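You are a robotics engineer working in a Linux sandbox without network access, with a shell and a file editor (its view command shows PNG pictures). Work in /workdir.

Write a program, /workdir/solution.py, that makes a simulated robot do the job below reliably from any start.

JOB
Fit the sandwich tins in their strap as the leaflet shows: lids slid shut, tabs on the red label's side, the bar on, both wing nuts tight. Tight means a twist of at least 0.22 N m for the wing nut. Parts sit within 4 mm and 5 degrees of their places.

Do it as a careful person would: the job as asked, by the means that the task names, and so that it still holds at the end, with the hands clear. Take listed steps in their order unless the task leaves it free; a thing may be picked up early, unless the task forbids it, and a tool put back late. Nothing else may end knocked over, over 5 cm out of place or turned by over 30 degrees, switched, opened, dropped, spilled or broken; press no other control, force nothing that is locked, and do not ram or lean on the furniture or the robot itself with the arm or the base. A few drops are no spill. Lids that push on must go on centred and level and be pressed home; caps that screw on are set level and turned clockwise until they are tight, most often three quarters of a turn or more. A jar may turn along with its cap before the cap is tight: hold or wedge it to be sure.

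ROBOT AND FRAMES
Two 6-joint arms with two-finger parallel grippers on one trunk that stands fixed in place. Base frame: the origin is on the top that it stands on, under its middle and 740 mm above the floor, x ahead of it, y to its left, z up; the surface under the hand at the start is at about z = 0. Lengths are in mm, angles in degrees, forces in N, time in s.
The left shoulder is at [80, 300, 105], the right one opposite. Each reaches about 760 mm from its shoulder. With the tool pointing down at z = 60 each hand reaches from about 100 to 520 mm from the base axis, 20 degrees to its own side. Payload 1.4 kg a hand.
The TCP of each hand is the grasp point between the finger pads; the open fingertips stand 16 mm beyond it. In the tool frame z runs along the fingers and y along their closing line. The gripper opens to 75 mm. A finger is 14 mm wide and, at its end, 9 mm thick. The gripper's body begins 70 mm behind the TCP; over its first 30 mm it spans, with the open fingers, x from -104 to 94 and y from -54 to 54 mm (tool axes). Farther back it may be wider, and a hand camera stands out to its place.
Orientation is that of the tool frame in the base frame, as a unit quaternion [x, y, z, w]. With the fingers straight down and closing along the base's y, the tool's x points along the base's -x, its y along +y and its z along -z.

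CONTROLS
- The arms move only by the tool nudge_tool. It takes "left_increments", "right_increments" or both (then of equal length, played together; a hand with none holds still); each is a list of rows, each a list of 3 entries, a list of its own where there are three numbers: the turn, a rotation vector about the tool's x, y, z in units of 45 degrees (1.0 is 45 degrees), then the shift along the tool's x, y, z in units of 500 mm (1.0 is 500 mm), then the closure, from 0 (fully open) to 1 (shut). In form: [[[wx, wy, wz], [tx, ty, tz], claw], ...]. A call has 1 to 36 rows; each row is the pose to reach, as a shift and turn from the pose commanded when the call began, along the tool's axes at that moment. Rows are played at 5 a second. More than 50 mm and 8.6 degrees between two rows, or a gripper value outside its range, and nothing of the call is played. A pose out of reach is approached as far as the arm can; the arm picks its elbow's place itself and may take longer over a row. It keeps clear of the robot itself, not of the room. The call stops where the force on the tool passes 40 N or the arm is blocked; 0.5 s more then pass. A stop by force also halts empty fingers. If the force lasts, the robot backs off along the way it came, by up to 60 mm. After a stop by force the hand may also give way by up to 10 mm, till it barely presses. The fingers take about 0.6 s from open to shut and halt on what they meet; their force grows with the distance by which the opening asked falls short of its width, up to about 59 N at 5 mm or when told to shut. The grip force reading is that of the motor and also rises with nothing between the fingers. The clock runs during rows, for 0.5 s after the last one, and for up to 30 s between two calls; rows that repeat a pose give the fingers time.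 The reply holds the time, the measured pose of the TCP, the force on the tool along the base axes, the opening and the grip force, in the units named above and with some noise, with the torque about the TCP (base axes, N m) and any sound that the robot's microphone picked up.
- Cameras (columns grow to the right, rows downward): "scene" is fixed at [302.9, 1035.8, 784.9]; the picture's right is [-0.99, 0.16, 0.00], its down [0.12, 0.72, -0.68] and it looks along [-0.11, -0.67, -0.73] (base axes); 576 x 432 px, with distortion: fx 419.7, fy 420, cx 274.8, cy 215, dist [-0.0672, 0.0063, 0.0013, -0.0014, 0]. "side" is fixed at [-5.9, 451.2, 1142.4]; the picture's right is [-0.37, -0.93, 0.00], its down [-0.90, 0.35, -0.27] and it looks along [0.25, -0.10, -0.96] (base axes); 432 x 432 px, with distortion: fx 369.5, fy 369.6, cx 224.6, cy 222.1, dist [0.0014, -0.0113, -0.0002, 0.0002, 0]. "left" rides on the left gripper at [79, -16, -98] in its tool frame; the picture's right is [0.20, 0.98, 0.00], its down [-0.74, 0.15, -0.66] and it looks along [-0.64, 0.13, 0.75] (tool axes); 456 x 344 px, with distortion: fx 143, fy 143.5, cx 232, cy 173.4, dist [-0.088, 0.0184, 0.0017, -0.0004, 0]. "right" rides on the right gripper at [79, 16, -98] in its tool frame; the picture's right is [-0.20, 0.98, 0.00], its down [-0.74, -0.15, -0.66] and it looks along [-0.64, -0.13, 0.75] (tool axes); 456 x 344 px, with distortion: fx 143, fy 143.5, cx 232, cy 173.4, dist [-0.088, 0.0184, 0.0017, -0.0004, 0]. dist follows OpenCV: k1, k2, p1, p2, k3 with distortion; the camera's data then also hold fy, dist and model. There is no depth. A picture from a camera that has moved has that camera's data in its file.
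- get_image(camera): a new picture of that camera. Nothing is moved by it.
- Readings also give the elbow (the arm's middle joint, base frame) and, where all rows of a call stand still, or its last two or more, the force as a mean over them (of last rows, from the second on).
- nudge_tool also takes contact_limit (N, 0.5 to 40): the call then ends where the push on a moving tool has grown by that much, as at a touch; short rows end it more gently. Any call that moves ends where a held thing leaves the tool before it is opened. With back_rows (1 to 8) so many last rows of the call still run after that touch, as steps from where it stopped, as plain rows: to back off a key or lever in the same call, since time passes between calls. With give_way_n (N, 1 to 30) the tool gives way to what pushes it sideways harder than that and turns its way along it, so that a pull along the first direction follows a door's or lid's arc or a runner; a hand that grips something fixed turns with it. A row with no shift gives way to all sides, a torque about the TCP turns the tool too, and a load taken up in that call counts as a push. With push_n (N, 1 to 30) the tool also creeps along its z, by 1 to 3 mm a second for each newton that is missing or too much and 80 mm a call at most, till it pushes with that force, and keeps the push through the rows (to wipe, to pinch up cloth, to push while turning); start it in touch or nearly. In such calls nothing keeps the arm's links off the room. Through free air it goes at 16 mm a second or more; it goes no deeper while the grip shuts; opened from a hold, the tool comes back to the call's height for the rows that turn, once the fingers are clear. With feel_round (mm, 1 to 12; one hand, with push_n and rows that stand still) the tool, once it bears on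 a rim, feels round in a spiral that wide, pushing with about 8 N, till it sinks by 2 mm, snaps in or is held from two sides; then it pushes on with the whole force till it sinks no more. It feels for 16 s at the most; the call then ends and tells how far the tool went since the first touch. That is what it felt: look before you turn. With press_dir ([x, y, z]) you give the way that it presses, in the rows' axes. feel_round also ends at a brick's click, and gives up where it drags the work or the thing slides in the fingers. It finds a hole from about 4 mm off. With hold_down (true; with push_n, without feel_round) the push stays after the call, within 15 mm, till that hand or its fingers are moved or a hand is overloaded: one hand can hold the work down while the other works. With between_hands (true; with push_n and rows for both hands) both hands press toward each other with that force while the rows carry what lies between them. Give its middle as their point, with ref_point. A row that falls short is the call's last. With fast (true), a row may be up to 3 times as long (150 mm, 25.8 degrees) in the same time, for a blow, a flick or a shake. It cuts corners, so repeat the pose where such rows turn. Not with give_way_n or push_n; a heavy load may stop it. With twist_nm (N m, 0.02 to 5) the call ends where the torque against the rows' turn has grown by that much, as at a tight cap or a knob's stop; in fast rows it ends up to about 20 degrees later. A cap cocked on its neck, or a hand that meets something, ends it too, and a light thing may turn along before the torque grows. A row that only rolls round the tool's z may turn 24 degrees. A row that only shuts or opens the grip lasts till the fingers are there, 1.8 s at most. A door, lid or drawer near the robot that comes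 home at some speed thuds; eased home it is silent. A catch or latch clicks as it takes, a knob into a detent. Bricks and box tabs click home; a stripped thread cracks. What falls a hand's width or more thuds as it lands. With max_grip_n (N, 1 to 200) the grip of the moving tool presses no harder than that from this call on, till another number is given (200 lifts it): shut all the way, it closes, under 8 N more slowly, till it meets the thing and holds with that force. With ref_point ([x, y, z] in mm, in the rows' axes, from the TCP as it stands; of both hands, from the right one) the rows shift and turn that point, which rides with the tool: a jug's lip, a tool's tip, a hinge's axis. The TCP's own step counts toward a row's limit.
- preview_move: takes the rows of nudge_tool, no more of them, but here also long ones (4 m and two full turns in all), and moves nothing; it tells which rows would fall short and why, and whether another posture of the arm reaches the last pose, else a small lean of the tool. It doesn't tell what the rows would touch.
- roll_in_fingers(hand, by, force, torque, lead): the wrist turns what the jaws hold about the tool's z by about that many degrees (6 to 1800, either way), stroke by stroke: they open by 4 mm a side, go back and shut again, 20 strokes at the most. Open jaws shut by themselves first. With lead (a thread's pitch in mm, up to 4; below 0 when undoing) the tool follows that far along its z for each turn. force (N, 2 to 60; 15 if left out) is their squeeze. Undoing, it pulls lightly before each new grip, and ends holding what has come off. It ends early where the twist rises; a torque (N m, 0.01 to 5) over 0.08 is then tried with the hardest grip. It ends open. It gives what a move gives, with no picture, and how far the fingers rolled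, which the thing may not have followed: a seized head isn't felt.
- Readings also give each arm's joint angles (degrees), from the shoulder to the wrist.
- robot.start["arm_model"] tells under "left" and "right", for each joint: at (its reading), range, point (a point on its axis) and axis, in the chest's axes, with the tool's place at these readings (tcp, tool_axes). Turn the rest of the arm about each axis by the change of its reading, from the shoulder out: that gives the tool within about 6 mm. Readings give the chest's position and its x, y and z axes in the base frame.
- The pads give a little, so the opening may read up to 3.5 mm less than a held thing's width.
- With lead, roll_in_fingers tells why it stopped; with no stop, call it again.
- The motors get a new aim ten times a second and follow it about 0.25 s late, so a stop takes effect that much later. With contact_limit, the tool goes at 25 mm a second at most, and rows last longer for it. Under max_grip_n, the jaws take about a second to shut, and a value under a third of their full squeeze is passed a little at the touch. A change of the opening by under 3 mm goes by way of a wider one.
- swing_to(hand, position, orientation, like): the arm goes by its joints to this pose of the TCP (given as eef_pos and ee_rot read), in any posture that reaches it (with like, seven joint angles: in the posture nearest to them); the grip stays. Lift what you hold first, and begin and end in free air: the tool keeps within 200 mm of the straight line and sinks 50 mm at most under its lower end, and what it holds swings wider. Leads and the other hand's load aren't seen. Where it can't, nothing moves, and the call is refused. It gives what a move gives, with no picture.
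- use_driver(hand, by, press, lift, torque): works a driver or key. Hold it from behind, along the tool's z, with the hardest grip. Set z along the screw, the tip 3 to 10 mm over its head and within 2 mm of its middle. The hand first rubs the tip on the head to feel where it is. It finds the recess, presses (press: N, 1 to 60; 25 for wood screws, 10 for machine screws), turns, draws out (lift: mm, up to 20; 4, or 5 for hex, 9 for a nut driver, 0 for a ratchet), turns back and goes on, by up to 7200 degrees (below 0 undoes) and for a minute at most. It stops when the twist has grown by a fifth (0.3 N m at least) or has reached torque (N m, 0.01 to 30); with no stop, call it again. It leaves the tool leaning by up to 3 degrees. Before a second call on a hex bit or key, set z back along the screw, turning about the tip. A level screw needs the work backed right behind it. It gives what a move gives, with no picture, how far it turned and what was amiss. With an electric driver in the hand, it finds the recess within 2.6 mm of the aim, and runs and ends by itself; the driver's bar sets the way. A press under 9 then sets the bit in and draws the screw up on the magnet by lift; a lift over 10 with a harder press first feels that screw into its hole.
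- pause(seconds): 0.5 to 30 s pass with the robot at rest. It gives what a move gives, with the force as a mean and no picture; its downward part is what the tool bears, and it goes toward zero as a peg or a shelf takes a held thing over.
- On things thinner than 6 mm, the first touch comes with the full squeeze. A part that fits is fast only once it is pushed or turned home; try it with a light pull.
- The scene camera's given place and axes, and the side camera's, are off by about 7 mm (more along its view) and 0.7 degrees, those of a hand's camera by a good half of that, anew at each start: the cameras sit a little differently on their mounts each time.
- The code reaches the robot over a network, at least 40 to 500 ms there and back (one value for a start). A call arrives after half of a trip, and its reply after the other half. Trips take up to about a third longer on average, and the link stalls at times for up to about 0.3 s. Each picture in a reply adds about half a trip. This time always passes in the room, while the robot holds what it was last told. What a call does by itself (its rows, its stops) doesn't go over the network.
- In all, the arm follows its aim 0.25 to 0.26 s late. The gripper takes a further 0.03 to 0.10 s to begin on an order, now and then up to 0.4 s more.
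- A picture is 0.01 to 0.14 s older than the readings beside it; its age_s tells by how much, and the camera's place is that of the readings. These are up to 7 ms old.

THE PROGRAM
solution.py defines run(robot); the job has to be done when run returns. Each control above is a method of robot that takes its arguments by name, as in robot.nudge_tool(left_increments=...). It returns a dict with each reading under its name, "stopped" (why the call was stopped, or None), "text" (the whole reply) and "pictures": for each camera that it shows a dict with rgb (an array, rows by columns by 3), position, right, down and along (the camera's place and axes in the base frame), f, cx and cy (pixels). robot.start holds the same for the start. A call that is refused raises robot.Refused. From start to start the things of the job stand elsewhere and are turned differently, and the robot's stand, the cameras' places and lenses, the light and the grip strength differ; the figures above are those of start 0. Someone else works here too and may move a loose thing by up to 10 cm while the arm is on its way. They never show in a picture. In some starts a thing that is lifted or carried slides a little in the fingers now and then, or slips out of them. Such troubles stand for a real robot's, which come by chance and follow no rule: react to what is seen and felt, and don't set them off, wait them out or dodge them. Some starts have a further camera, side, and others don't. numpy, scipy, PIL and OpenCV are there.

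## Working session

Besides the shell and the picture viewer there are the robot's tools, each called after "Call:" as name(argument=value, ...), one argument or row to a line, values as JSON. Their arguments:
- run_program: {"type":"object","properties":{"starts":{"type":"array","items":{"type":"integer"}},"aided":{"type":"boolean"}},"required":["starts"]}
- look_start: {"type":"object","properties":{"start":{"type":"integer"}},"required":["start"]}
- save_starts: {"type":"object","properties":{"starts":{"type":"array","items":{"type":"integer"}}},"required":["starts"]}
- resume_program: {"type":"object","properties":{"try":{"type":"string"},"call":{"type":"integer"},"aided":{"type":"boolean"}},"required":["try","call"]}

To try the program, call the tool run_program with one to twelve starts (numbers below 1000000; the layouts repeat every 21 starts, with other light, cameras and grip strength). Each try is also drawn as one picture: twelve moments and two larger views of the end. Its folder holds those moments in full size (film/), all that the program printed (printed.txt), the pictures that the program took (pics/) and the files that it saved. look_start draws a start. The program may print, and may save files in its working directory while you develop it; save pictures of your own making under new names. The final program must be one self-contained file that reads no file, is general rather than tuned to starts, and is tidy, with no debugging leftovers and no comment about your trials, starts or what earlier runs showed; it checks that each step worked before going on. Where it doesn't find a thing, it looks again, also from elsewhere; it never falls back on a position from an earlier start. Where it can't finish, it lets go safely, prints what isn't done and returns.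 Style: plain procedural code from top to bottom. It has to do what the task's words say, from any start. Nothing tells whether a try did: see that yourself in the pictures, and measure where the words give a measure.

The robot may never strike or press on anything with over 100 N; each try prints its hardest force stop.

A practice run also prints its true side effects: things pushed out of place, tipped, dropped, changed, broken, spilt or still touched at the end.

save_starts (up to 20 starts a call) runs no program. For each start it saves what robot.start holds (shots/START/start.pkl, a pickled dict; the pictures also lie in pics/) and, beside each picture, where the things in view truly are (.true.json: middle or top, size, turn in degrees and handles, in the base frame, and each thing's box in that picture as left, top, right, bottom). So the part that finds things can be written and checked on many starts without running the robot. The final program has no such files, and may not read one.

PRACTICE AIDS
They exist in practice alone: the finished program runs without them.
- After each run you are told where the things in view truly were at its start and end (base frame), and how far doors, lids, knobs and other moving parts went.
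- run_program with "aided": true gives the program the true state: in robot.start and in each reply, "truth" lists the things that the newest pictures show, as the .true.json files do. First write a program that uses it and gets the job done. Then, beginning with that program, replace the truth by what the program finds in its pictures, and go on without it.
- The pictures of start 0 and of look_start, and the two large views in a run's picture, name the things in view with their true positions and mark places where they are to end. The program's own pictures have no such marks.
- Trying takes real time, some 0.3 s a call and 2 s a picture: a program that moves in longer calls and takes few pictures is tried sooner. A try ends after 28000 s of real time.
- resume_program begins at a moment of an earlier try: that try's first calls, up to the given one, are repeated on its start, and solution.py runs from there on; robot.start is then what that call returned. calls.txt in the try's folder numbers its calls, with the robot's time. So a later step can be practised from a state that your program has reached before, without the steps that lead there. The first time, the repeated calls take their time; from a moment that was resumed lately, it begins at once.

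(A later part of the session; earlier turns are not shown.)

```bash
cd /workdir; cat src/f_handle.py
```

```text
# ---------------------------------------------------------------- looking

SURVEY = ([overlook(azimuth) for azimuth in (-55, -20, 15, 50, 85)]
          + [overlook(azimuth, 270, 90) for azimuth in (90, 55, 20, -10, -40)])
SECOND_SURVEY = ([overlook(azimuth, 290, -90) for azimuth in (-70, -35, 0, 35, 70)]
                 + [overlook(azimuth, 280) for azimuth in (65, 30, 0, -35, -70)])


def calibrate_camera():
    """The fingers show how the camera sits on the hand. Along its view it can be far off."""
    pictures, results = [], []
    for width in (30, FULL_OPENING):
        set_opening(width)
        pictures.append(take_picture())
    for along in (0, -8, 8, -16, 16):
        S["camera"]["pose"] = given_mount(pictures[-1]) @ shift(z=along)
        for _ in range(2):
            put(S["camera"], S["hand"], S["camera"]["pose"], (3, 3, 7, .4, .4, .4))
            share = sum(fit_shapes(picture, [S["hand"]])[0] or 0 for picture in pictures)
        results.append((share, remember()))
    recall(max(results, key=lambda result: result[0])[1])


def pictures_from(poses):
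    travel(poses[0])
    pictures = [take_picture()]
    for pose in poses[1:]:
        follow(swing(here(), pose))
        pictures.append(take_picture())
    return pictures


def missing(kind=None):
    return [t for t in S["things"] if t["pose"] is None and kind in (None, t["kind"])]


def search_table():
    """Look over the whole table, from a second set of places if need be, for all that is missing."""
    pictures = []
    for poses in (SURVEY, SECOND_SURVEY):
        pictures += pictures_from(poses)
        if missing("strap"):
            find_strap(pictures)
        for kind in list(COUNTS)[1:]:
            if missing(kind) and not missing("strap"):
                find(missing(kind), pictures)
        if not missing():
            break
    else:
        raise Trouble("could not find: " + ", ".join(t["kind"] for t in missing()))
    for picture in pictures:
        match(picture)
    x, y = cells(WORK_AREA)
    S["table"] = np.any([colour_layer(pictures, "wood", 0, WORK_AREA) > .5]
                        + [covered(t["kind"], place_of(t), x, y, 45) for t in known(*SHAPES)], axis=0)


def find_nearby(thing, picture):
    """Find a loose thing on the table at or near its last place, and tell whether it shows clearly.
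    If it does not, that place is kept."""
    memory, was, kind = remember(), place_of(thing), thing["kind"]
    if (kind == "nut" or is_upright(thing)) and fit_on_table(thing, picture, was) and shows_clearly(thing, picture):
        return True
    recall(memory)
    find([thing], [picture], around(was, dict(strap=360, bar=360, nut=140).get(kind, 170)))
    say('REFIND', thing['kind'], None if thing['pose'] is None else (step_between(was, thing['pose']), round(thing['fit'], 2)))
    if thing["pose"] is not None and shows_clearly(thing, picture):
        points = carry(inverse(place_of(S["camera"])) @ place_of(thing), body_points(kind))
        if in_picture(picture, points).mean() > .7:
            return True
    recall(memory)
    return False


def look():
    """Take a picture and bring all poses up to date with it, also those of things that were moved."""
    picture = take_picture()
    match(picture)
    for thing in known("strap", "tin", "lid", "bar"):
        if thing["parent"] is None and is_astray(thing):
            find_nearby(thing, picture)
    return picture


def look_around(thing):
    """Find a loose thing, however it lies, from three places above where it was, else from all over the table."""
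    azimuth, reach = np.clip(azimuth_of(place_of(thing)), -45, 90), np.clip(from_shoulder(thing) - 130, 230, 290)
    pictures = pictures_from([overlook(azimuth + aside, reach) for aside in (-22, 22, 0)])
    if not (find_nearby(thing, pictures[-1]) if thing is S["strap"] else find_fallen(thing, pictures)):
        thing["pose"] = None
        search_table()


def locate(thing):
    """Make sure where a loose thing is: from here if it shows, else from elsewhere."""
    picture = look()
    if not (fits(thing) and thing["kind"] != "nut" or find_nearby(thing, picture)):
        look_around(thing)


def fell_on_studs(thing):
    """Look whether the bar or a nut, let go right over its place, has come to sit there."""
    seats = dict(bar=[shift(z=POST_TOP) @ turn(Z, angle) for angle in (0, 180)],
                 nut=[shift(0, y, THREAD_START) @ turn(Z, angle) for y in STUDS for angle in range(0, 180, 20)])
    was, memory = inverse(place_of(S["strap"])) @ place_of(thing), remember()
    near = [seat for seat in seats.get(thing["kind"], []) if np.linalg.norm((seat - was)[:2, 3]) < 25]
    if near:
        best_fit(thing, take_picture(), S["strap"], near, (1, 1, 1, .5, .5, 8 * (thing["kind"] == "nut")), CREEP)
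        say('ON STUDS?', thing['kind'], thing['fit'], step_between(np.eye(4), thing['pose']))
        if share_found(thing) > CLEAR_FIT[thing["kind"]]:
            return True
    recall(memory)
    return False


# ---------------------------------------------------------------- picking and putting down

HOVER = dict(tin=42, lid=35, bar=30, nut=35)  # how far above its grip the hand stops to look
SQUEEZE = dict(tin=40, lid=55, bar=55, nut=65)  # N
# How far a thing can be off, in the tool's axes, once the fingers have shut on it and after a slip.
IN_HAND = dict(tin=(1, .3, 1, .4, 1, .5), lid=(1, .3, 1, .4, 1, .5), bar=(.7, .3, .7, .4, .3, .3),
               nut=(.8, .3, .6, 1, 1.5, 3))
SLIPPED = dict(tin=(4, .4, 4, .5, 5, .5), lid=(4, .4, 3, .5, 5, .5), bar=(3, .3, 2, .4, 3, .3),
               nut=(2, .3, 2, 1, 4, 3))
SLIPS = [shift(x, 0, z) @ turn(Y, angle) for x, z, angle in product((0, -8, 8), (0, 6), (0, -15, 15, -30, 30))]


def from_shoulder(thing):
    return np.linalg.norm(place_of(thing)[:2, 3] - FOOT[:2, 3])


def is_slanted(pose):
    return not is_toppled(pose) and pose[Z, Z] < .99


def backed(pose, hold, distance):
    """The tool's pose at a distance above its grip on a thing at this pose; from a slanted one, along its own z."""
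    return pose @ shift(z=distance) @ hold["pose"] if is_slanted(pose) else above(pose @ hold["pose"], distance)


def ranked_grips(thing, pose, boxes, stations=None, count=1):
    """The best few grips, with their costs, for taking a thing from this pose. Given stations, a function
    from the tool's pose on the thing to its later poses, only final grips that also serve there."""
    boxes_with_it = boxes + [(pose, limits) for limits in BOXES[thing["kind"]]]
    ranked = []
    for hold in sorted(grips_for(thing["kind"], pose), key=lambda hold: hold["cost"]):
        if len(ranked) >= count and hold["cost"] >= ranked[count - 1][0]:
            break
        if hold["final"] or not stations:
            cost = hold["cost"] + 15 * sum(hold is failed for failed in thing["failed"])
            cost += awkwardness([pose @ hold["pose"]], hold["opening"], boxes_with_it)
            if is_slanted(pose) and cost < np.inf:
                cost += awkwardness([backed(pose, hold, HOVER[thing["kind"]])], hold["opening"], boxes_with_it)
            later = stations(hold["held"]) if stations else []
            if later and cost < np.inf:
                cost += awkwardness(later, hold["width"] + 6, boxes)
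            if cost < np.inf and not any(map(meets_robot, [pose @ hold["pose"]] + later[:2])):
                ranked = sorted(ranked + [(cost, hold)], key=lambda entry: entry[0])
    return ranked[:count]


def free_spots(thing, boxes):
    """Poses within easy reach at which a thing can lie on the table, well clear of all else."""
    x, y = cells(WORK_AREA)
    points = body_points(thing["kind"])
    for reach, azimuth, yaw in product((250, 300, 350, 400, 440), range(-80, 91, 10), (0, -45, 45, 90)):
        spot = FOOT @ turn(Z, azimuth) @ shift(reach) @ turn(Z, yaw)
        if (distances(carry(spot, points), boxes).min() > 22
                and S["table"][covered(thing["kind"], spot, x, y, 30)].mean() > .97):
            yield spot


def plan_pick(thing, stations):
    """The grip to take a thing with, if there is one, and a spot to set it down first, if that is needed."""
    pose, boxes = place_of(thing), obstacles(without=thing)
    plans = [(cost, hold, None) for cost, hold in ranked_grips(thing, pose, boxes, stations)]
    if thing["kind"] != "bar" and not (plans and plans[0][0] < 45):
        grips = ranked_grips(thing, pose, boxes, count=4)
        for spot, (cost, hold) in product(free_spots(thing, boxes), grips):
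            rest = spot @ hold["rest"]
            cost += 25 + np.linalg.norm(spot[:2, 3] - pose[:2, 3]) / 40
            cost += awkwardness([rest @ hold["held"]], hold["opening"] + 4, boxes)
            if cost < min([plan[0] for plan in plans], default=np.inf):
                again = ranked_grips(thing, rest, boxes) if is_toppled(rest) else ranked_grips(thing, spot, boxes, stations)
                plans += [(cost + later, hold, rest) for later, _ in again]
    if not plans:
        return None, None
    say('plan', thing['kind'], round(from_shoulder(thing)), [(round(c), h['width'], round(h['cost']), s is not None) for c, h, s in [min(plans, key=lambda plan: plan[0])]])
    return min(plans, key=lambda plan: plan[0])[1:]


def close_on(thing, hold):
    """Shut the fingers. Tells whether they stopped at the width of the grip; the thing then goes with the hand."""
    set_opening(0, max_grip_n=SQUEEZE[thing["kind"]])
    S["hold"] = hold
    if abs(S["width"] - hold["width"] + 1) > min(3.5, .7 * hold["width"]):
        say('BAD WIDTH', thing['kind'], S['width'], hold['width'])
        if is_empty():
            thing["fit"] = 0.0
        set_opening(hold["opening"])
        return False
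    off, spread = step_between(place_of(thing) @ hold["pose"], here()), np.array(IN_HAND[thing["kind"]])
    put(thing, S["hand"], inverse(hold["held"] @ twist(off * (1, 0, 1, 0, 1, 0))), spread, .3 * spread)
    return True


def is_empty():
    return S["width"] < .4 * S["hold"]["width"]


def see_held(thing):
    """Look. Tells whether the thing is still in the hand. A slip is believed if it fits clearly better."""
    picture, small = look(), thing["kind"] == "nut"
    if is_empty():
        say('LOST', thing['kind'], S['width'])
        return False
    steady, share, was = remember(), share_found(thing), thing["pose"]
    guesses = [was] if small or fits(thing) else [slip @ was for slip in SLIPS]
    slipped = best_fit(thing, picture, S["hand"], guesses, SLIPPED[thing["kind"]], thing["drift"])
    if share_found(thing) > share + .035 or not fits(thing): say('SLIP?', thing['kind'], share, share_found(thing), step_between(inverse(was), inverse(thing['pose'])))
    if not slipped or share_found(thing) < share + (.1 if small else .05):
        recall(steady)
    return not is_astray(thing)


def let_go(thing, parent=None, height=0.0):
    """Open the fingers. The thing is then taken to lie flat at this height on its new parent."""
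    pose = inverse(place_of(parent)) @ place_of(thing)
    set_opening(S["hold"]["opening"] - 3)
    spread = 2 * ON_TABLE + (0 if parent is None else np.array([0, 0, .5, .5, .5, 0]))
    put(thing, parent, shift(*pose[:2, 3], height) @ turn(Z, heading(pose)), spread, CREEP)


def off_by(thing, pose):
    """By how much a thing is off a pose: three shifts and three turns, in the axes of that pose."""
    return step_between(pose, place_of(thing))


def tool_for(thing, pose):
    """The pose of the tool that gives the held thing this pose."""
    return pose @ inverse(thing["pose"])


def set_down(thing, spot):
    """Lay the held thing on the table at a spot, draw back and see where it is."""
    if not is_empty():
        carry_low(thing, above(tool_for(thing, spot), OVER_TABLE))
        if see_held(thing):
            move(above(tool_for(thing, spot), 12))
    if not is_empty():
        press(shift(z=-3) @ tool_for(thing, spot), 7)
    let_go(thing, None, REST_TOP * (thing["kind"] == "bar"))
    move(above(here(), HOVER[thing["kind"]]))
    if not fell_on_studs(thing):
        locate(thing)


def put_aside(thing):
    """Set the held thing down at the nearest free spot; the bar goes back on its rest."""
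    boxes, pose = obstacles(), place_of(thing)
    spots = S["rests"][-1:] if thing["kind"] == "bar" else [spot @ S["hold"]["rest"] for spot in free_spots(thing, boxes)]
    set_down(thing, min(spots, key=lambda spot: awkwardness([tool_for(thing, spot)], S["hold"]["opening"], boxes)
                        + gap_between(spot, pose)[0] / 40))


def grasp(thing, hold):
    """Shut the fingers on a thing. Tells whether they hold it; if not, it has been located anew."""
    kind, planned = thing["kind"], place_of(thing)
    set_opening(hold["opening"])
    travel(backed(planned, hold, HOVER[kind]))
    locate(thing)
    if kind != "lid" and gap_between(planned, place_of(thing))[1] > 160:
        put(thing, None, thing["pose"] @ turn(Z, 180), ON_TABLE, CREEP)
    distance, angle = gap_between(planned, place_of(thing))
    if distance > 10 or angle > 10 or gap_between(here(), planned @ hold["pose"])[0] > HOVER[kind] + 20:
        say('replan', kind, distance, angle)
        return False
    move(backed(place_of(thing), hold, HOVER[kind] - 8))
    planned = place_of(thing)
    for height in (HOVER[kind] - 18, 6, 0, 0, 0, 0):
        free = ease(backed(place_of(thing), hold, height))
        look()
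        gone = is_astray(thing) or gap_between(planned, place_of(thing))[0] > 10
        miss = (here() - place_of(thing) @ hold["pose"])[:3, 3] * (1, 1, 1.5 if free else .8)
        if gone or np.linalg.norm(miss) < 2.2 and not height:
            break
    say('grip', kind, step_between(place_of(thing) @ hold["pose"], here()), thing['fit'], S['reply']['left_wrist_force'])
    if np.linalg.norm(miss) < 4 and not gone and close_on(thing, hold):
        return True
    thing["failed"].append(hold)
    move(backed(planned, hold, HOVER[kind]))
    locate(thing)
    return False


def pick(thing, hold):
    """Take a loose thing and lift it. Tells whether it is in the hand; if not, it has been located anew."""
    if not grasp(thing, hold):
        return False
    spot = place_of(thing)
    if thing["kind"] != "nut":
        spot = shift(*spot[:2, 3], REST_TOP * (thing["kind"] == "bar")) @ turn(Z, heading(spot))
    say(before := thing["pose"], quiet=True)
    move(above(here(), OVER_TABLE + 3))
    if see_held(thing):
        say('held', S['width'], step_between(inverse(before), inverse(thing['pose'])), thing['fit'])
        return True
    thing["failed"].append(hold)
    set_down(thing, spot)
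    return False


def fetch(thing, stations):
    """Get a thing into the hand with a grip that serves at the stations."""
    for _ in range(12):
        hold, spot = plan_pick(thing, stations)
        if hold is None:
            say('NO PLAN', thing['kind'], step_between(np.eye(4), place_of(thing)))
            look_around(thing)
        elif pick(thing, hold):
            if spot is None:
                return
            set_down(thing, spot)
    raise Trouble("could not pick up a " + thing["kind"])


def bring(thing, stations):
    """Carry a thing to just above the first of the stations. Tells whether it arrived, held fit for all of them."""
    if not is_held(thing):
        fetch(thing, stations)
    for _ in range(3):
        carry_low(thing, above(stations(inverse(thing["pose"]))[0], 4))
        if not see_held(thing):
            break
        if not fits(S["strap"]):
            locate(S["strap"])
        poses = stations(inverse(thing["pose"]))
        if awkwardness(poses, S["width"], obstacles()) == np.inf:
            say('UNFIT HOLD', thing['kind'], min(map(joint_room, poses)))
            break
        if gap_between(here(), above(poses[0], 4))[0] < 15:
            move(poses[0])
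            return True
    put_aside(thing)
    return False


def home_in(thing, goal, tolerance):
    """Look and correct until the held thing has the pose that the function gives. Tells whether it is still held."""
    for _ in range(4):
        if not see_held(thing):
            return False
        distance, angle = gap_between(place_of(thing), goal())
        if max(distance, angle) < tolerance:
            break
        ease(tool_for(thing, goal()))
    return True


def lower(thing, goal):
    """Press the held thing down to the pose that the function gives. Tells whether it got down there."""
    for _ in range(2):
        press(shift(z=-2) @ tool_for(thing, goal()), 7)
        doubt(S["strap"], .5 * ON_TABLE)
        held, off = see_held(thing), off_by(thing, goal())
        say('lower', thing['kind'], off, thing['fit'], S['reply']['left_wrist_force'])
        if not held or off[Z] < 2.5 or np.abs(np.delete(off, Z)).max() > 2:
            break
    return held and off[Z] < 2.5


def rub(thing, goal, radius):
    """Move the held thing in a spiral about a goal, pressing lightly on what it rests on, so that it can drop in."""
    centre = shift(z=off_by(thing, goal)[Z] - 2) @ tool_for(thing, goal)
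    angles = np.arange(30, 750, 30)
    spiral = [shift(*turn(Z, angle)[:2, 0] * radius * min(angle / 360, 1)) @ centre for angle in angles]
    follow(spiral + [centre], in_touch=True, contact_limit=14)
```

```bash
cd /workdir; cat src/g_steps.py src/h_run.py; cat dev/final.py; cat dev/build.py; cat dev/y4.py
```

```text
# ---------------------------------------------------------------- the steps of the leaflet

LID_TRAVEL = 93.0  # from where only the lid's front edge lies on the tin
BAR_LIMITS = 3.5, 4, 2, 1, 3, 1.5
PITCH = 1.0
TIGHT, TWIST_AIM = .28, .33  # N m; both leave a margin over what the job asks, for the noise of the reading


def on(parent, x=0.0, y=0.0, z=0.0):
    return place_of(parent) @ shift(x, y, z)


def sits_at(thing, pose, limits):
    return not is_astray(thing) and (np.abs(off_by(thing, pose)) < limits).all()


def leave(thing, parent, height):
    """Let go of a thing on its parent, draw back and look at it."""
    let_go(thing, parent, height)
    doubt(S["strap"], ON_TABLE)
    move(above(here(), HOVER[thing["kind"]]))
    look()
    say('left', thing['kind'], step_between(np.eye(4), thing['pose']), thing['fit'])


def take_as_loose(thing):
    """A thing did not stay where it was fitted: find out where it is."""
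    put(thing, None, place_of(thing) @ shift(z=-place_of(thing)[2, 3]), 7 * ON_TABLE, CREEP)
    locate(thing)


def seat_tin(tin, pocket):
    def seat(height=0.0):
        return on(S["strap"], 0, pocket, TIN_SEAT + height)

    if not bring(tin, lambda held: [seat(height) @ held for height in (30, 0)]):
        return False
    if not (home_in(tin, lambda: seat(25), 1) and lower(tin, seat) and sits_at(tin, seat(), (4, 4, 3, 4, 4, 4))):
        move(above(here(), 30))
        return False
    leave(tin, S["strap"], TIN_SEAT)
    return sits_at(tin, seat(), (3.5, 3.5, 2, 3, 3, 4))


def lid_track(tin, back, height=0.0):
    return on(tin, -back, 0, LID_SEAT + height)


def slide(lid, tin, back, height, force, slack):
    """Slide the held lid along its track. Tells whether it is then in line, and within the slack of that place."""
    press(tool_for(lid, lid_track(tin, back, height)), force)
    doubt(tin, ON_TABLE)
    doubt(S["strap"], 1.5 * ON_TABLE)
    held = see_held(lid)
    say('lid', off_by(lid, lid_track(tin, 0)), lid['fit'], tin['fit'], S['reply']['left_wrist_force'])
    return held and sits_at(lid, lid_track(tin, max(back, 0)), (slack, 2.5, 4, 3, 7, 4))


def start_lid(lid, tin):
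    """Press the lid's front edge on the tin's rim and slide its rails under the lips. Tells whether they went in."""
    places = (LID_TRAVEL, 12), (LID_TRAVEL, 0), (0, 0)
    if not bring(lid, lambda held: [lid_track(tin, *place) @ held for place in places]):
        return False
    if not home_in(lid, lambda: lid_track(tin, LID_TRAVEL, 5), .9):
        return False
    return slide(lid, tin, LID_TRAVEL, -2.2, 10, 5) and slide(lid, tin, 68, -2.2, 8, 13)


def slide_lid(lid, tin):
    started = grasp(lid, S["hold"]) if lid["parent"] is tin else start_lid(lid, tin) and slide(lid, tin, 45, -1, 8, 25)
    if started and slide(lid, tin, 8, -1, 8, 25):
        for force, gap in ((6, .8), (8, 1.5), (10, 2.5)):
            if slide(lid, tin, -7, -1, force, 20) and off_by(lid, lid_track(tin, 0))[X] > -gap:
                leave(lid, tin, LID_SEAT)
                return sits_at(lid, lid_track(tin, 0), (3.5, 3, 2, 3, 3, 4))
    if is_held(lid):
        press(tool_for(lid, lid_track(tin, LID_TRAVEL + 3, off_by(lid, lid_track(tin, 0))[Z])), 15)
        move(above(here(), 15))
    return False


def gauge_bar(bar):
    """Look at the ends of the bar, which the hand camera cannot see once the bar is held."""
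    set_opening(FULL_OPENING)
    for end in STUDS:
        if abs(off_by(bar, place_of(S["strap"]))[3 + Z]) > 90:
            put(bar, bar["parent"], bar["pose"] @ turn(Z, 180), 2 * ON_TABLE, CREEP)
        views = [on(bar, -45, end, 95) @ pointing(0, tilt) for tilt in (10, 20, 30, 40, 50)]
        views = [view for view in views if awkwardness([view], FULL_OPENING, obstacles()) < 5]
        if views:
            travel(views[0])
            locate(bar)
            say('gauge', off_by(bar, place_of(S["strap"])), bar['fit'])
    if bar["parent"] is None:
        S["rests"].append(place_of(bar))


def lay_bar(bar, strap):
    def level(height):
        return on(strap, 0, 0, height)

    if not is_held(bar):
        gauge_bar(bar)
        if sits_at(bar, level(POST_TOP), BAR_LIMITS):
            put(bar, strap, shift(z=POST_TOP), ON_TABLE, CREEP)
            return True
    if not bring(bar, lambda held: [level(height) @ held for height in (STUD_TOP + 10, POST_TOP)]):
        return False
    if not home_in(bar, lambda: level(STUD_TOP + 4), .6):
        return False
    for radius in (0, 4, 7):
        if radius:
            rub(bar, level(POST_TOP), radius)
        if lower(bar, lambda: level(POST_TOP)):
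            break
    if not sits_at(bar, level(POST_TOP), (4, 7, 2.5, 1.5, 4, 1.5)):
        move(tool_for(bar, level(STUD_TOP + 20)))
        return False
    bar["pose"] = inverse(here()) @ level(POST_TOP)
    leave(bar, strap, POST_TOP)
    return sits_at(bar, level(POST_TOP), BAR_LIMITS)


def over_stud(stud, height, roll, held):
    """The tool's pose when it holds a nut at this height on a stud, rolled so far from the arm's plane."""
    foot = on(S["strap"], y=stud)
    return shift(*foot[:2, 3], height) @ turn(Z, azimuth_of(foot) + roll - heading(held @ turn(Z, 90)) + 90) @ held


def roll_at(stud, tool):
    return (heading(tool @ turn(Z, 90)) - heading(over_stud(stud, 0, 0, tool) @ turn(Z, 90)) + 180) % 360 - 180


def leave_on_stud(nut, stud):
    """Open the fingers clear of the wings. The nut stays on its stud."""
    pose = inverse(place_of(S["strap"])) @ place_of(nut)
    set_opening(50)
    height = np.clip(pose[2, 3], NUT_SEAT, THREAD_START)
    put(nut, S["strap"], shift(0, stud, height) @ turn(Z, heading(pose)), (.5, .5, 1, 1, 1, 6), (.1, .1, .3, .1, .1, 1))
    doubt(S["strap"], .5 * ON_TABLE)


def start_nut(nut, stud):
    """Put a nut on its stud and lower it to the thread."""
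    def centred(height):
        return over_stud(stud, height, 0, inverse(nut["pose"])) @ nut["pose"]

    if not bring(nut, lambda held: [over_stud(stud, height, 0, held) for height in (STUD_TOP + 10, THREAD_START)]):
        return False
    if (home_in(nut, lambda: centred(STUD_TOP + 3), .7) and lower(nut, lambda: centred(THREAD_START))
            and sits_at(nut, centred(THREAD_START), (3.5, 3.5, 3, 8, 8, 180))):
        leave_on_stud(nut, stud)
        return True
    move(tool_for(nut, centred(STUD_TOP + 10)))
    return False


def plan_strokes(nut, stud):
    """How far the wrist can roll to either side at a stud, and the grips to use. Quarter turns take two grips."""
    boxes = obstacles(without=nut)
    for limit, tilt in [(90, 0), (90, 10), (45, 10), (45, 20), (45, 30), (45, 40)]:
        held = across_wings(tilt)["held"]
        poses = [over_stud(stud, height, roll, held)
                 for height in (NUT_SEAT, THREAD_START) for roll in np.linspace(-limit - 8, limit + 8, 7)]
        if awkwardness(poses, 50, boxes) < 10:
            say('strokes', limit, tilt)
            return limit, both_ways([across_wings(tilt)] + [across_hub(tilt)] * (limit < 90))
    raise Trouble("no room to turn a nut")


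def arc(stud, held, height, start, end, step):
    """Tool poses about a stud from one roll to another, sinking with the thread when they turn clockwise."""
    rolls = np.linspace(start, end, int(abs(end - start) / step) + 2)[1:]
    return [over_stud(stud, height - PITCH * max(start - roll, 0) / 360, roll, held) for roll in rolls]


def regrip_nut(nut, stud, limit, grips):
    """Wind the open hand back and shut it on the nut. Tells whether it holds the nut."""
    rolls = [roll_at(stud, place_of(nut) @ hold["pose"]) for hold in grips]
    roll, hold = max((entry for entry in zip(rolls, grips) if entry[0] < limit + 8), key=lambda entry: entry[0])
    follow(arc(stud, hold["held"], place_of(nut)[2, 3] + 1, roll_at(stud, here()), roll, 6))
    picture = look()
    if not fits(nut):
        best_fit(nut, picture, S["strap"], [nut["pose"] @ turn(Z, angle) for angle in range(-60, 100, 20)],
                 (.5, .5, 2, 1, 1, 10), nut["drift"])
    roll = roll_at(stud, place_of(nut) @ hold["pose"])
    say('regrip', hold['width'], roll, step_between(np.eye(4), nut['pose']), nut['fit'])
    if abs(roll) > limit + 15:
        return False
    move(over_stud(stud, place_of(nut)[2, 3], roll, hold["held"]))
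    return close_on(nut, hold)


def wring_nut(stud, limit, friction):
    """Turn the held nut on in small steps until it is tight or the grip begins to give. Gives the most twist read."""
    axis, tool, twists = shift(*on(S["strap"], y=stud)[:2, 3]), here(), [0.0]
    for angle in np.arange(4, min(roll_at(stud, tool) + limit + 10, 29), 3):
        follow([axis @ turn(Z, -angle) @ inverse(axis) @ tool] * 4, in_touch=True)
        twists.append(S["reply"]["left_wrist_torque"][Z] - friction)
        if not max(twists) - .07 < twists[-1] < TWIST_AIM:
            break
    say('wring', roll_at(stud, tool), S['reply']['left_grasp_force'], np.array(twists) * 100)
    return max(twists)


def tighten_nut(nut, stud):
    """Turn a nut stroke by stroke until it resists, then wring it. Tells whether it is tight and down on the bar."""
    limit, grips = plan_strokes(nut, stud)
    running, tight = [], False
    for _ in range(int(12 * 180 / limit)):
        if tight or not any(regrip_nut(nut, stud, limit, grips) for _ in range(3)):
            break
        stroke = arc(stud, S["hold"]["held"], place_of(nut)[2, 3] - .8, roll_at(stud, here()), -limit, 6)
        if follow(stroke, twist_nm=.2):
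            tight = wring_nut(stud, limit, np.median(running or [.1])) > TIGHT
        else:
            running.append(S["reply"]["left_wrist_torque"][Z])
        leave_on_stud(nut, stud)
    move(above(here(), HOVER["nut"]))
    look()
    say('tight', tight, len(running), step_between(np.eye(4), nut['pose']), nut['fit'])
    return tight and place_of(nut)[2, 3] < NUT_SEAT + 3


def fit_nut(nut, stud):
    if nut["parent"] is not S["strap"] and not start_nut(nut, stud):
        return False
    return tighten_nut(nut, stud)


# ---------------------------------------------------------------- the job

def next_thing(kind):
    """The loose thing to fit next: the nut on the side of the first stud, else the nearest that can be gripped."""
    loose = [t for t in known(kind) if not t["done"]]
    if kind == "nut":
        return min(loose, key=lambda nut: off_by(nut, place_of(S["strap"]))[Y])
    return min(loose, key=lambda t: (not ranked_grips(t, place_of(t), obstacles(without=t)), from_shoulder(t)))


def complete(step, kind, place):
    """Fit a loose thing of this kind at a place. After two failed attempts it is taken anew."""
    thing = next_thing(kind)
    for attempt in range(6):
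        if step(thing, place):
            thing["done"] = True
            return
        say('AGAIN', kind)
        if is_held(thing) and (attempt % 2 or is_empty()):
            put_aside(thing)
        elif root(thing) is S["strap"] and is_astray(thing):
            take_as_loose(thing)
    raise Trouble("could not fit a " + kind)


def withdraw():
    """Set down what is still in the hand and move it clear."""
    for thing in filter(is_held, known()):
        with suppress(Trouble, S["robot"].Refused):
            put_aside(thing)
    with suppress(S["robot"].Refused):
        move(above(here(), 30))
        travel(overlook(10))


def run(robot):
    begin(robot)
    try:
        park_right_arm()
        travel(SURVEY[0])
        calibrate_camera()
        search_table()
        S["rests"] = [place_of(bar) for bar in known("bar")]
        for pocket in POCKETS:
            complete(seat_tin, "tin", pocket)
        for tin in sorted(known("tin"), key=lambda tin: tin["pose"][1, 3]):
            complete(slide_lid, "lid", tin)
        complete(lay_bar, "bar", S["strap"])
        for stud in STUDS:
            complete(fit_nut, "nut", stud)
    except (Trouble, robot.Refused) as trouble:
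        left = [t["kind"] for t in S["things"] if not t["done"] and t["kind"] in GRIPS]
        print(f"Stopped: {trouble}. Not fitted: {', '.join(left)}.")
    withdraw()
import glob,re,ast,sys
src=''.join(open(f).read() for f in sorted(glob.glob('/workdir/src/[a-z]_*.py')))
src=''.join(l for l in src.splitlines(True) if not re.search(r'\bsay\(',l)).replace('    begin(robot)\n','    set_up(robot)\n')
ast.parse(src); open(sys.argv[1] if len(sys.argv)>1 else '/workdir/solution.py','w').write(src)
print(len(src.splitlines()),'lines; long:',[i+1 for i,l in enumerate(src.splitlines()) if len(l)>120])
import sys,glob,pickle,base64
src=''.join(open(f).read() for f in sorted(glob.glob('/workdir/src/[a-z]_*.py')))
src+=open('/workdir/dev/wrap.py').read()+open('/workdir/dev/'+sys.argv[1]).read()
if len(sys.argv)>2:
    C=pickle.load(open('/workdir/runs/%s/log.pkl'%sys.argv[2],'rb')); k=int(sys.argv[3])
    src=src.replace('RESUME=None','RESUME=%r'%base64.b64encode(C[k+1][3]).decode()); print(C[k][0],C[k][4],'|',C[k+1][0],C[k+1][4])
compile(src,'solution.py','exec'); open('/workdir/solution.py','w').write(src)
job=run
def run(robot):
    try: job(robot)
    finally: dump()
```

```bash
cd /workdir; cat src/c_find.py; cat dev/wrap.py; cat dev/y16.py; cat dev/sum.sh; cat dev/t51.py
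```

```text
# ---------------------------------------------------------------- finding things by their colours

CELL = 3.0
WORK_AREA = (-120, 930, -380, 950)
ROBOT_FEET = ((10, 110, 190, 410), (0, 120, -430, -170), (-60, 60, -60, 60))


def patch(colour, heights, area, hole=(0, 0, 0, 0)):
    """A rectangle (x0, x1, y0, y1) of a thing, less a hole, that shows a colour at all of these heights."""
    return colour, heights, area, hole


# For each kind: the headings to try, and its patches. A minus before a colour means anything else.
PATTERNS = dict(
    strap=(range(0, 360, 4), [patch("-wood", (14,), (-53, 53, -192, 192)), patch("red", (13,), (-58, -48, -45, 45)),
                              patch("wood", (10,), (-75, 75, -215, 215), (-58, 58, -197, 197))]),
    leaflet=(range(0, 360, 4), [patch("light", (0,), (4, 50, y - 70, y + 70)) for y in (-140, 0, 140)]
             + [patch("-light", (0,), (4, 20, y - 18, y + 18)) for y in (-255, 255)]
             + [patch("wood", (0,), (-14, -3, -210, 210))]),
    tin=(range(0, 180, 6), [patch("brass", (4, 24, 46), (-49, 49, -24, 24)),
                            patch("-brass", (4, 24, 46), (-62, 62, -38, 38), (-53, 53, -29, 29))]),
    lid=(range(0, 360, 8), [patch("-wood", (7,), (-50, 50, -30, 30)), patch("red", (16,), (-47, -20, -4, 4)),
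                            patch("wood", (5,), (-63, 63, -43, 43), (-54, 54, -34, 34))]),
    bar=(range(0, 180, 2), [patch("blue", (20,), (-10, 10, -192, 192)),
                            patch("-blue", (20,), (-25, 25, -210, 210), (-14, 14, -195, 195))]),
    nut=(range(0, 180, 15), [patch("plain", (7,), (-5, 5, -11, 11)),
                             patch("wood", (7,), (-30, 30, -33, 33), (-19, 19, -23, 23))]))
LEAST_SCORE = .12


def ramp(values, low, high):
    return np.clip((values - low) / (high - low), 0, 1)


def silhouette(picture, parts):
    """The pixels that these shapes cover, given their poses in the camera's axes."""
    mask = np.zeros(picture["rgb"].shape[:2], np.uint8)
    for shape, pose in parts:
        for solid in shape["solids"]:
            own = (shape["points"] @ solid["planes"][:, :3].T + solid["planes"][:, 3]).max(1) < .01
            points = carry(pose, shape["points"][own])
            if (ahead := points[:, 2] > 10).any():
                pixels = np.clip(project(picture, points[ahead]), -999, 999)
                cv2.fillConvexPoly(mask, cv2.convexHull(np.int32(pixels)), 1)
    return mask


def colour_maps(picture):
    """How much each pixel looks like each colour. The gripper serves as the neutral hue, its fingers as black.
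    The hand and the lids that are already shut leave no free view."""
    if "maps" not in picture:
        view = inverse(S["camera"]["pose"])
        fingers = silhouette(picture, [(picture["fingers"], view)])
        hand = fingers | silhouette(picture, [(SHAPES["gripper"], view)])
        view = view @ inverse(tool_at(picture["joints"]))
        lids = silhouette(picture, [(SHAPES["lid"], view @ place_of(t)) for t in known("lid") if t["done"]])
        red, green, blue = cv2.split(np.log(cv2.GaussianBlur(np.float32(picture["rgb"]), (0, 0), .6) + 8))
        u, v = (channel - np.median(channel[hand > 0]) for channel in (red - green, blue - green))
        maps = dict(brass=ramp(-v, .4, .6) * ramp(-v - u, 0, .2), red=ramp(u, .3, .55) * ramp(u + v, 0, .2),
                    blue=ramp(v - u, .3, .6), free=cv2.dilate(hand | lids, np.ones((9, 9))) == 0)
        glare = ramp(np.float32(picture["rgb"][..., 0]), 240, 252)
        warm = ramp(u - v + .06 * glare, .11, .2)
        coloured = np.minimum(maps["brass"] + maps["red"] + maps["blue"], 1)
        maps.update(wood=warm * (1 - coloured), plain=(1 - warm) * (1 - coloured))
        picture["maps"] = dict(maps, light=maps["plain"] * ramp(green - np.median(green[fingers > 0]), .45, .75))
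    return picture["maps"]


def cells(area):
    """The x and y of each cell of a rectangle."""
    return np.meshgrid(np.arange(area[0], area[1], CELL), np.arange(area[2], area[3], CELL), indexing="ij")


def colour_layer(pictures, colour, height, area):
    """A colour as seen from above at one height, mostly from the nearest and steepest pictures."""
    x, y = cells(area)
    total, weight = np.full(x.shape, .3e-6), np.full(x.shape, 1e-6)
    for picture in pictures:
        camera = tool_at(picture["joints"]) @ S["camera"]["pose"]
        points = carry(inverse(camera), np.dstack([x, y, np.full(x.shape, height)]))
        pixels, maps = np.float32(project(picture, points)), colour_maps(picture)
        free, shown = (cv2.remap(np.float32(maps[name]), pixels, None, cv2.INTER_LINEAR) for name in ("free", colour))
        share = free * (points[..., 2] > 10) * (camera[2, 3] / np.linalg.norm(points, axis=2)) ** 5
        total, weight = total + share * shown, weight + share
    return np.float32(total / weight)


def within(x, y, area, margin=0.0):
    return (x > area[0] - margin) & (x < area[1] + margin) & (y > area[2] - margin) & (y < area[3] + margin)


def covered(kind, pose, x, y, margin):
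    """Which cells lie within the margin of the area that a thing of this kind covers at this pose."""
    local = carry(inverse(pose), np.dstack([x, y, np.zeros(x.shape)]))
    area = (0, 900, -230, 230) if kind == "leaflet" else PATTERNS[kind][1][0][2]
    return within(local[..., 0], local[..., 1], area, margin)


def likely_places(kind, pictures, area):
    """Scores and poses at which the colours look like a thing of this kind, away from known things, best first."""
    headings, patches = PATTERNS[kind]
    layers = []
    for colour, heights, _, _ in patches:
        layer = np.min([colour_layer(pictures, colour.lstrip("-"), z, area) for z in heights], axis=0)
        layers.append(1 - layer if colour.startswith("-") else layer)
    size = CELL * np.ceil(max(np.hypot(np.abs(p[2][:2]).max(), p[2][3]) for p in patches) / CELL)
    square = cells((-size, size + 1, -size, size + 1))
    x, y = cells(area)
    best, best_heading = np.zeros(x.shape), np.zeros(x.shape)
    for angle in headings:
        local = np.tensordot(turn(Z, -angle)[:2, :2], square, 1)
        score = 1
        for layer, (_, _, outer, hole) in zip(layers, patches):
            mask = np.float32(within(*local, outer) & ~within(*local, hole))
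            score = score * cv2.filter2D(layer, -1, mask / mask.sum(), borderType=cv2.BORDER_CONSTANT)
        best_heading[score > best] = angle
        best = np.maximum(best, score)
    for other in known():
        if not is_held(other):
            best[covered(other["kind"], place_of(other), x, y, 8)] = 0
    for robot_part in ROBOT_FEET:
        best[within(x, y, robot_part)] = 0
    places = []
    while best.max() > LEAST_SCORE and len(places) < 8:
        cell = np.unravel_index(best.argmax(), best.shape)
        pose = shift(x[cell], y[cell], REST_TOP * (kind == "bar")) @ turn(Z, best_heading[cell])
        places.append((best[cell], pose))
        best[covered(kind, pose, x, y, 20)] = 0
    return places


def clearest(pictures, thing):
    """The pictures in the order of how much they show of a thing."""
    def shown(picture):
        S["joints"] = picture["joints"]
        return expected_edges(picture, family(thing))["weight"].sum()
    return sorted(pictures, key=shown, reverse=True)


def gleam(nut, picture):
    """How well the faces of a nut that mirror the room, and not the table, cover what shows as plain metal."""
    view, maps = inverse(place_of(S["camera"])), colour_maps(picture)
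    rays = carry(view, np.mgrid[-26:27, -26:27, :1].reshape(3, -1).T + carry(place_of(nut), (0, 0, 9)))
    pixels = np.float32(project(picture, rays)).reshape(53, 53, 2)
    rays /= np.linalg.norm(rays, axis=1, keepdims=True)
    normals = cast_rays([(SHAPES["nut"], view @ place_of(nut))], rays)[2]
    mirrored = rays - 2 * (rays * normals).sum(1, keepdims=True) * normals
    bright = cv2.GaussianBlur(np.float32(mirrored @ view[:3, Z] > 0).reshape(53, 53), (0, 0), .8)
    free, plain = (cv2.remap(np.float32(maps[name]), pixels, None, cv2.INTER_LINEAR) for name in ("free", "plain"))
    return 2 * (free * bright * plain).sum() / ((free * (bright**2 + plain**2)).sum() + 1e-6)


def merit(thing, picture):
    """How well a thing fits the picture. The few edges of a loose nut are not enough to go by."""
    return share_found(thing) + (gleam(thing, picture) if thing["kind"] == "nut" and thing["parent"] is None else 0)


def best_fit(thing, picture, parent, guesses, spread, drift):
    """Fit a thing to a picture from each of these poses and keep the best. Tells whether it fits."""
    before, results = remember(), []
    for pose in guesses:
        recall(before)
        put(thing, parent, pose, spread, drift)
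        match(picture, family(thing) or [thing])
        results.append((fits(thing) + merit(thing, picture), remember()))
    recall(max(results, key=lambda result: result[0])[1])
    return fits(thing)


def fit_on_table(thing, picture, pose):
    """Fit a loose thing about a pose. A nut is tried at all headings and, seen from near by, also on its side;
    the way that it lay before is given the benefit of the doubt."""
    if thing["kind"] != "nut":
        return best_fit(thing, picture, None, [pose], 7 * ON_TABLE, CREEP)
    middle = shift(*carry(pose, (0, 0, 10))[:2]) @ turn(Z, heading(pose @ turn(Z, 90)) - 90)
    standing = [middle @ turn(Z, angle) @ shift(y=aside) for angle, aside in product(range(0, 180, 20), (0, -8, 8))]
    lying = [middle @ turn(Z, angle) @ shift(aside) @ side
             for angle, aside, side in product(range(0, 360, 20), (-4, 4), SIDES)]
    groups = [(standing, .18)] + [(lying, 0)] * int(gap_between(place_of(S["camera"]), middle)[0] < 240)
    before, results = remember(), []
    for guesses, bonus in [(lying[:6], .25), (standing, .05), (lying[6:], 0)] if is_toppled(pose) else groups:
        recall(before)
        best_fit(thing, picture, None, guesses, (5, 5, 0, 0, 0, 12), CREEP)
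        results.append((merit(thing, picture) + bonus, remember()))
        if results[-1][0] > 1.6:
            break
    recall(max(results, key=lambda result: result[0])[1])
    if len(results) > 1: say('nut lies?', *[round(r[0], 2) for r in results], thing['fit'], thing['pose'][2, :3])
    return fits(thing)


def shows_clearly(thing, picture):
    return share_found(thing) > CLEAR_FIT[thing["kind"]] or fits(thing) and merit(thing, picture) > 1


def find(things, pictures, area=WORK_AREA):
    """Put things of one kind at the places that look most like them and where their edges show."""
    kind, missing = things[0]["kind"], list(things)
    for thing in things:
        thing["pose"] = None
    for _, pose in likely_places(kind, pictures, area):
        thing = missing[0]
        put(thing, None, pose, 7 * ON_TABLE)
        if kind in SHAPES and not any(fit_on_table(thing, p, pose) for p in clearest(pictures, thing)[:2]):
            thing["pose"] = None
        elif not (missing := missing[1:]):
            break
    S["joints"] = pictures[-1]["joints"]


def around(pose, distance):
    x, y = pose[:2, 3]
    return x - distance, x + distance, y - distance, y + distance


def slants(axis, angle, *heights):
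    return [(turn(axis, side * angle), height) for side, height in product((-1, 1), heights)]


# How a thing that fell can come to lie: turned so about its middle, which is then this high.
MIDDLE = dict(tin=24, lid=4, bar=4, nut=7)
LIES = dict(
    tin=slants(X, 25, 34) + slants(Y, 18, 38) + slants(X, 55, 38) + slants(X, 90, 25, 46) + [(np.eye(4), 47)],
    lid=slants(Y, 12, 16) + slants(Y, 30, 30) + slants(X, 25, 18, 40) + [(np.eye(4), z) for z in (28, 54)],
    bar=slants(X, 5, 22, 70) + slants(Y, 90, 24) + [(np.eye(4), z) for z in (4, 18, 58, 72)],
    nut=[])


def mean_fit(thing, pictures):
    """Fit a thing to each picture that shows it. Gives the mean share of its edges that was found."""
    shares = []
    for picture in pictures * 2:
        match(picture, [thing])
        shares += [] if thing["fit"] is None else [thing["fit"]]
    return np.mean(shares[len(shares) // 2:] or [0])


def find_fallen(thing, pictures):
    """Find a thing near its last place, however it lies. Tells whether it shows."""
    kind, was, before = thing["kind"], place_of(thing), remember()
    thing["pose"] = None
    trials = []
    for place in [was] + [pose for _, pose in likely_places(kind, pictures, around(was, 220))[:3]]:
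        put(thing, None, place, 7 * ON_TABLE)
        picture = clearest(pictures, thing)[0]
        eye = (tool_at(picture["joints"]) @ S["camera"]["pose"])[:3, 3]
        sight = carry(place, (0, 0, MIDDLE[kind])) - eye
        fit_on_table(thing, picture, shift(*place[:2, 3], REST_TOP * (kind == "bar")) @ turn(Z, heading(place)))
        trials.append((share_found(thing), .06, remember()))
        for lie, height in LIES[kind]:
            recall(before)
            middle = shift(*eye + sight * (height - eye[2]) / sight[2]) @ turn(Z, heading(place))
            best_fit(thing, picture, None, [middle @ lie @ shift(z=-MIDDLE[kind])], (9, 9, 9, 13, 13, 13), .2)
            trials.append((share_found(thing), 0, remember()))
        recall(before)
    results = []
    for _, bonus, memory in sorted(trials, key=lambda trial: -trial[0] - trial[1])[:5]:
        recall(memory)
        share = mean_fit(thing, pictures)
        sunk = carry(thing["pose"], body_points(kind))[:, 2].min() < -6
        results.append((0 if sunk else share + bonus, remember()))
    share, memory = max(results, key=lambda result: result[0])
    say('FALLEN', kind, [round(r[0], 2) for r in results], step_between(np.eye(4), memory[2][1 + [t is thing for t in S['things']].index(True)]['pose']))
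    recall(memory if share > GOOD_FIT[kind] + .06 else before)
    S["joints"] = pictures[-1]["joints"]
    return share > GOOD_FIT[kind] + .06


def find_strap(pictures):
    """Find the strap in one picture and follow it through the others, which teaches the errors of the arm."""
    strap = S["strap"]
    strap["pose"] = None
    memory = remember()
    places = [(*place, picture) for picture in pictures
              for place in likely_places("strap", [picture], around(tool_at(picture["joints"]), 380))[:1]]
    for _, pose, first in sorted(places, key=lambda place: -place[0]):
        if best_fit(strap, first, None, [pose], 30 * ON_TABLE, CREEP):
            shares = []
            for picture in sorted(pictures, key=lambda p: np.linalg.norm(p["joints"] - first["joints"])):
                match(picture, family(strap))
                shares += [share_found(strap)] if strap["fit"] else []
            if len(shares) > 2 and np.median(shares) > .65:
                return
        recall(memory)

# ---- development only
import pickle, time, base64, zlib, traceback, sys
CALLS=[]; LOG=open('log.txt','w')
np.set_printoptions(precision=1,suppress=True,linewidth=200)
def slim(r):
    r=dict(r); r['pictures']={c:{k:v for k,v in p.items() if k!='rgb'} for c,p in r.get('pictures',{}).items()}; r.pop('arm_model',None); return r
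class Logged:
    def __init__(s,robot): s.r=robot; s.start=robot.start; s.Refused=robot.Refused; CALLS.append(('start',{},slim(robot.start),None,''))
    def __getattr__(s,name):
        def call(**kw):
            state=snapshot(); where='>'.join(f.name for f in traceback.extract_stack()[:-1] if f.name in globals() and f.name not in('run','send','follow','take_picture'))
            r=getattr(s.r,name)(**kw)
            if name=='preview_move': return r
            CALLS.append((name,kw,slim(r),state,where))
            if name!='get_image':
                notes=[l for l in r['text'].split('\n') if l and not l.startswith(('clock','left_','right_','chest','left joints','right joints','truth','stops so far'))]
                if notes or r['stopped']: say('  !','>'.join(where.split('>')[-2:]),*[n[:14] if 'as much as was asked' in n else n[:200] for n in notes])
            return r
        return call
def snapshot():
    return zlib.compress(pickle.dumps({k:v for k,v in S.items() if k not in('robot','reply')}),1)
def dump(): CALLS.append(('end',{},{},snapshot(),'')); pickle.dump(CALLS,open('log.pkl','wb')); LOG.close()
def say(*a,quiet=False): quiet or print('#%d'%(len(CALLS)-1),*[round(x,2) if isinstance(x,float) else x for x in a],file=LOG,flush=True)
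RESUME=None
def begin(robot):
    if RESUME:
        S.update(pickle.loads(zlib.decompress(base64.b64decode(RESUME)))); S['robot']=Logged(robot); S['reply']=robot.start
    else: set_up(Logged(robot))
def run(robot):
    begin(robot); park_right_arm(); travel(SURVEY[0]); calibrate_camera(); search_table(); out={}
    try:
        nut=min(known('nut'),key=from_shoulder); P=place_of(nut); boxes=obstacles(without=nut); travel(overlook(20)); set_opening(30)
        if np.linalg.norm(carry(P,(0,12,0))[:2]-FOOT[:2,3])<from_shoulder(nut): P=P@turn(Z,180)
        print('r %.0f wing %.0f'%(from_shoulder(nut),(heading(P)+90-azimuth_of(P)+180)%360-180),S['arm'][:6])
        for y in (12,15):
            for tilt in (-36,-30,-24,-12):
                line='%3d %3d '%(y,tilt)
                for skew in (-60,-50,-40,-30,-20,-10,0,10,20):
                    tool=P@tips_at(0,y,11,90+skew,tilt)
                    c='j' if joint_room(tool)<0 else 'R' if meets_robot(tool) else '.'
                    line+='%s%3d '%(c,clearance(tool,30,boxes))
                out[y,tilt]=line
        for k in (-36,-30,-24,-12): print(out[12,k],'|',out[15,k][8:])
    finally: dump()
cd /workdir/runs; for r in $1; do echo "== $r"; grep -E "AGAIN|LOST|REFIND|FALLEN|NO PLAN|UNFIT|BAD|ROUTE -[0-9]{2}|heard|left the tool|passed its|STUDS|replan|blocked" $r/log.txt | grep -v preview | sed 's/np.float64//g; s/array//; s/stopped in row//; s/; the commanded.*//' | cut -c1-125 | head -${2:-14}; done
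from t9 import *
stage(int(sys.argv[1])); st=S['strap']
for t,p in zip(known('tin'),POCKETS): put(t,st,shift(0,p,2),np.zeros(6))
for t,p in zip(known('lid'),known('tin')): put(t,p,shift(z=LID_SEAT),np.zeros(6))
put(known('bar')[0],st,shift(z=POST_TOP),np.zeros(6)); n=known('nut')[0]
for o in known('nut')[1:]: o['pose']=None
for r in (80,90,100,110,120,135,150,170):
    line='%3d'%r
    for az in (-80,-60,-40,-20,0,20,40,60,80):
        line+=' '
        for h in range(0,180,30):
            put(n,None,FOOT@turn(Z,az)@shift(r)@turn(Z,h),np.zeros(6)); g=ranked_grips(n,n['pose'],obstacles(without=n))
            line+='x' if not g else str(min(9,int(g[0][0]//20)))
    print(line,flush=True)
```

```bash
cd /workdir; for d in runs/046_*; do echo $d; cat $d/printed.txt | head -50; done
```

```text
runs/046_start149
r 88 wing 61 [-0.   0.8 -0.2  0.1  0.5 -2.4]
 12 -36 .-14 . -5 .  0 .  8 .  8 . 10 R  4 R -3 R -2  | .-14 . -5 .  0 .  8 .  8 . 13 .  6 R  0 R  0 
 12 -30 .  0 .  3 .  4 .  3 .  2 .  3 .  4 R -2 R -3  | .  0 .  5 .  5 .  5 .  4 .  5 .  7 R  0 R -1 
 12 -24 R -9 . -8 . -8 . -8 . -7 . -2 .  4 R -1 R -4  | R -8 . -7 . -7 . -7 . -6 . -2 .  4 R  1 R -3 
 12 -12 R-22 R-21 .-21 .-21 .-12 . -1 R  4 R -1 R -9  | R-21 R-21 R-21 .-21 .-13 . -2 R  4 R  1 R -7 
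runs/046_start152
r 121 wing -1 [-0.   0.5 -0.7 -1.8  0.2  1.2]
 12 -36 j 17 j 17 j 17 j 17 j 17 j 17 R 17 R 17 R 17  | j 17 j 17 j 17 j 17 j 17 R 17 R 17 R 17 R 17 
 12 -30 j 18 j 21 j 27 j 29 j 30 R 30 R 30 R 30 R 30  | j 21 j 24 j 29 j 30 j 30 R 30 R 30 R 30 R 30 
 12 -24 j 10 j 10 j 14 j 17 j 20 R 23 R 24 R 26 R 26  | j 13 j 13 j 16 j 20 j 23 R 25 R 27 R 28 R 29 
 12 -12 j  3 j -7 j-11 j -9 j -8 R -6 R -5 R -3 R -1  | j  5 j -4 j -8 j -6 j -5 R -3 R -2 R  0 R  1 
runs/046_start2
r 87 wing 62 [-0.   0.9 -0.4  0.1  0.4 -2.3]
 12 -36 .-13 . -5 .  1 .  8 .  8 . 10 R  3 R -3 R -3  | .-13 . -5 .  1 .  8 .  8 . 12 .  6 R -1 R  0 
 12 -30 .  0 .  3 .  3 .  3 .  2 .  3 R  4 R -2 R -4  | .  0 .  4 .  5 .  4 .  3 .  4 .  6 R  0 R -1 
 12 -24 R -9 . -9 . -8 . -8 . -7 . -2 R  4 R -1 R -5  | R -8 . -8 . -7 . -7 . -6 . -2 .  4 R  0 R -3 
 12 -12 R-22 R-21 R-21 .-21 .-11 .  0 R  4 R -2 R-10  | R-21 R-21 R-21 .-21 .-13 . -2 R  4 R  0 R -7 
runs/046_start23
r 87 wing 58 [ 0.   0.7 -0.3  0.2  0.4 -2.1]
 12 -36 .-10 . -5 . -2 .  7 .  8 .  9 .  6 R  0 R -2  | .-10 . -5 . -2 .  7 .  8 .  9 .  9 R  2 R -2 
 12 -30 .  0 .  3 .  4 .  3 .  2 .  3 .  6 R  0 R -3  | .  0 .  5 .  5 .  5 .  4 .  4 .  7 R  2 R -1 
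 12 -24 R -9 R -8 . -8 . -8 . -8 . -3 .  2 R  0 R -4  | R -8 R -7 . -7 . -7 . -7 . -3 .  2 R  3 R -1 
 12 -12 R-22 R-21 R-21 .-21 .-15 . -4 .  2 R  0 R -7  | R-21 R-21 R-21 .-21 .-16 . -5 .  3 R  3 R -4 
runs/046_start44
r 86 wing 79 [ 0.   0.9 -0.3  0.1  0.4 -2. ]
 12 -36 .  2 .  7 .  8 R  8 R  2 R -4 R -5 R-10 R-15  | .  3 .  8 .  8 R 10 R  4 R -2 R -6 R-10 R-15 
 12 -30 .  0 .  0 . -1 R  0 R  2 R -4 R -6 R-10 R-15  | .  0 .  0 .  0 R  0 R  2 R -2 R -6 R-11 R-15 
 12 -24 .-11 .-11 .-10 R -6 R  0 R -3 R -7 R-12 R-18  | .-10 .-10 .-10 R -7 R  0 R -1 R -6 R-12 R-16 
 12 -12 R-21 .-21 R-16 R -5 R  0 R -3 R-11 R-19 R-28  | R-21 R-21 R-17 R -7 R  0 R -1 R -9 R-17 R-26 
runs/046_start47
r 120 wing 41 [-0.   0.5 -0.9 -1.6  0.3  0.8]
 12 -36 .-15 .-17 .-18 .-16 .-16 .  3 . 10 . 13 R  9  | .-15 .-14 .-16 .-18 .-17 .  3 .  9 . 14 R 12 
 12 -30 .-16 .-17 .-17 .-17 .-17 .  3 . 13 R 13 R  9  | .-13 .-16 .-16 .-16 .-17 .  3 . 14 . 13 R 12 
 12 -24 . -5 . -5 . -5 . -5 . -5 .  5 R 12 R 11 R 10  | . -5 . -5 . -5 . -5 . -5 .  6 . 13 R 12 R 12 
 12 -12 R-12 R-11 R -9 . -7 . -6 R -2 R  6 R  9 R 10  | R-10 R -8 R -7 . -5 . -3 .  0 R  7 R  9 R 10 
runs/046_start65
r 87 wing 60 [-0.   0.8 -0.1  0.   0.5 -2.1]
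 12 -36 .-10 . -5 . -1 .  7 .  8 . 11 .  5 R -2 R -1  | .-13 . -5 . -1 .  8 .  8 . 10 .  7 R  0 R -1 
 12 -30 .  0 .  3 .  3 .  3 .  2 .  3 .  5 R -1 R -2  | .  0 .  4 .  5 .  5 .  4 .  4 .  7 R  1 R -3 
 12 -24 R -9 R -9 . -8 . -8 . -8 . -3 .  3 R  0 R -4  | R -8 R -8 . -7 . -7 . -7 . -3 .  3 R  2 R -2 
 12 -12 R-22 R-21 R-21 .-21 .-13 . -2 R  3 R  0 R -8  | R-21 R-21 R-21 .-21 .-15 . -4 .  3 R  2 R -5 
```

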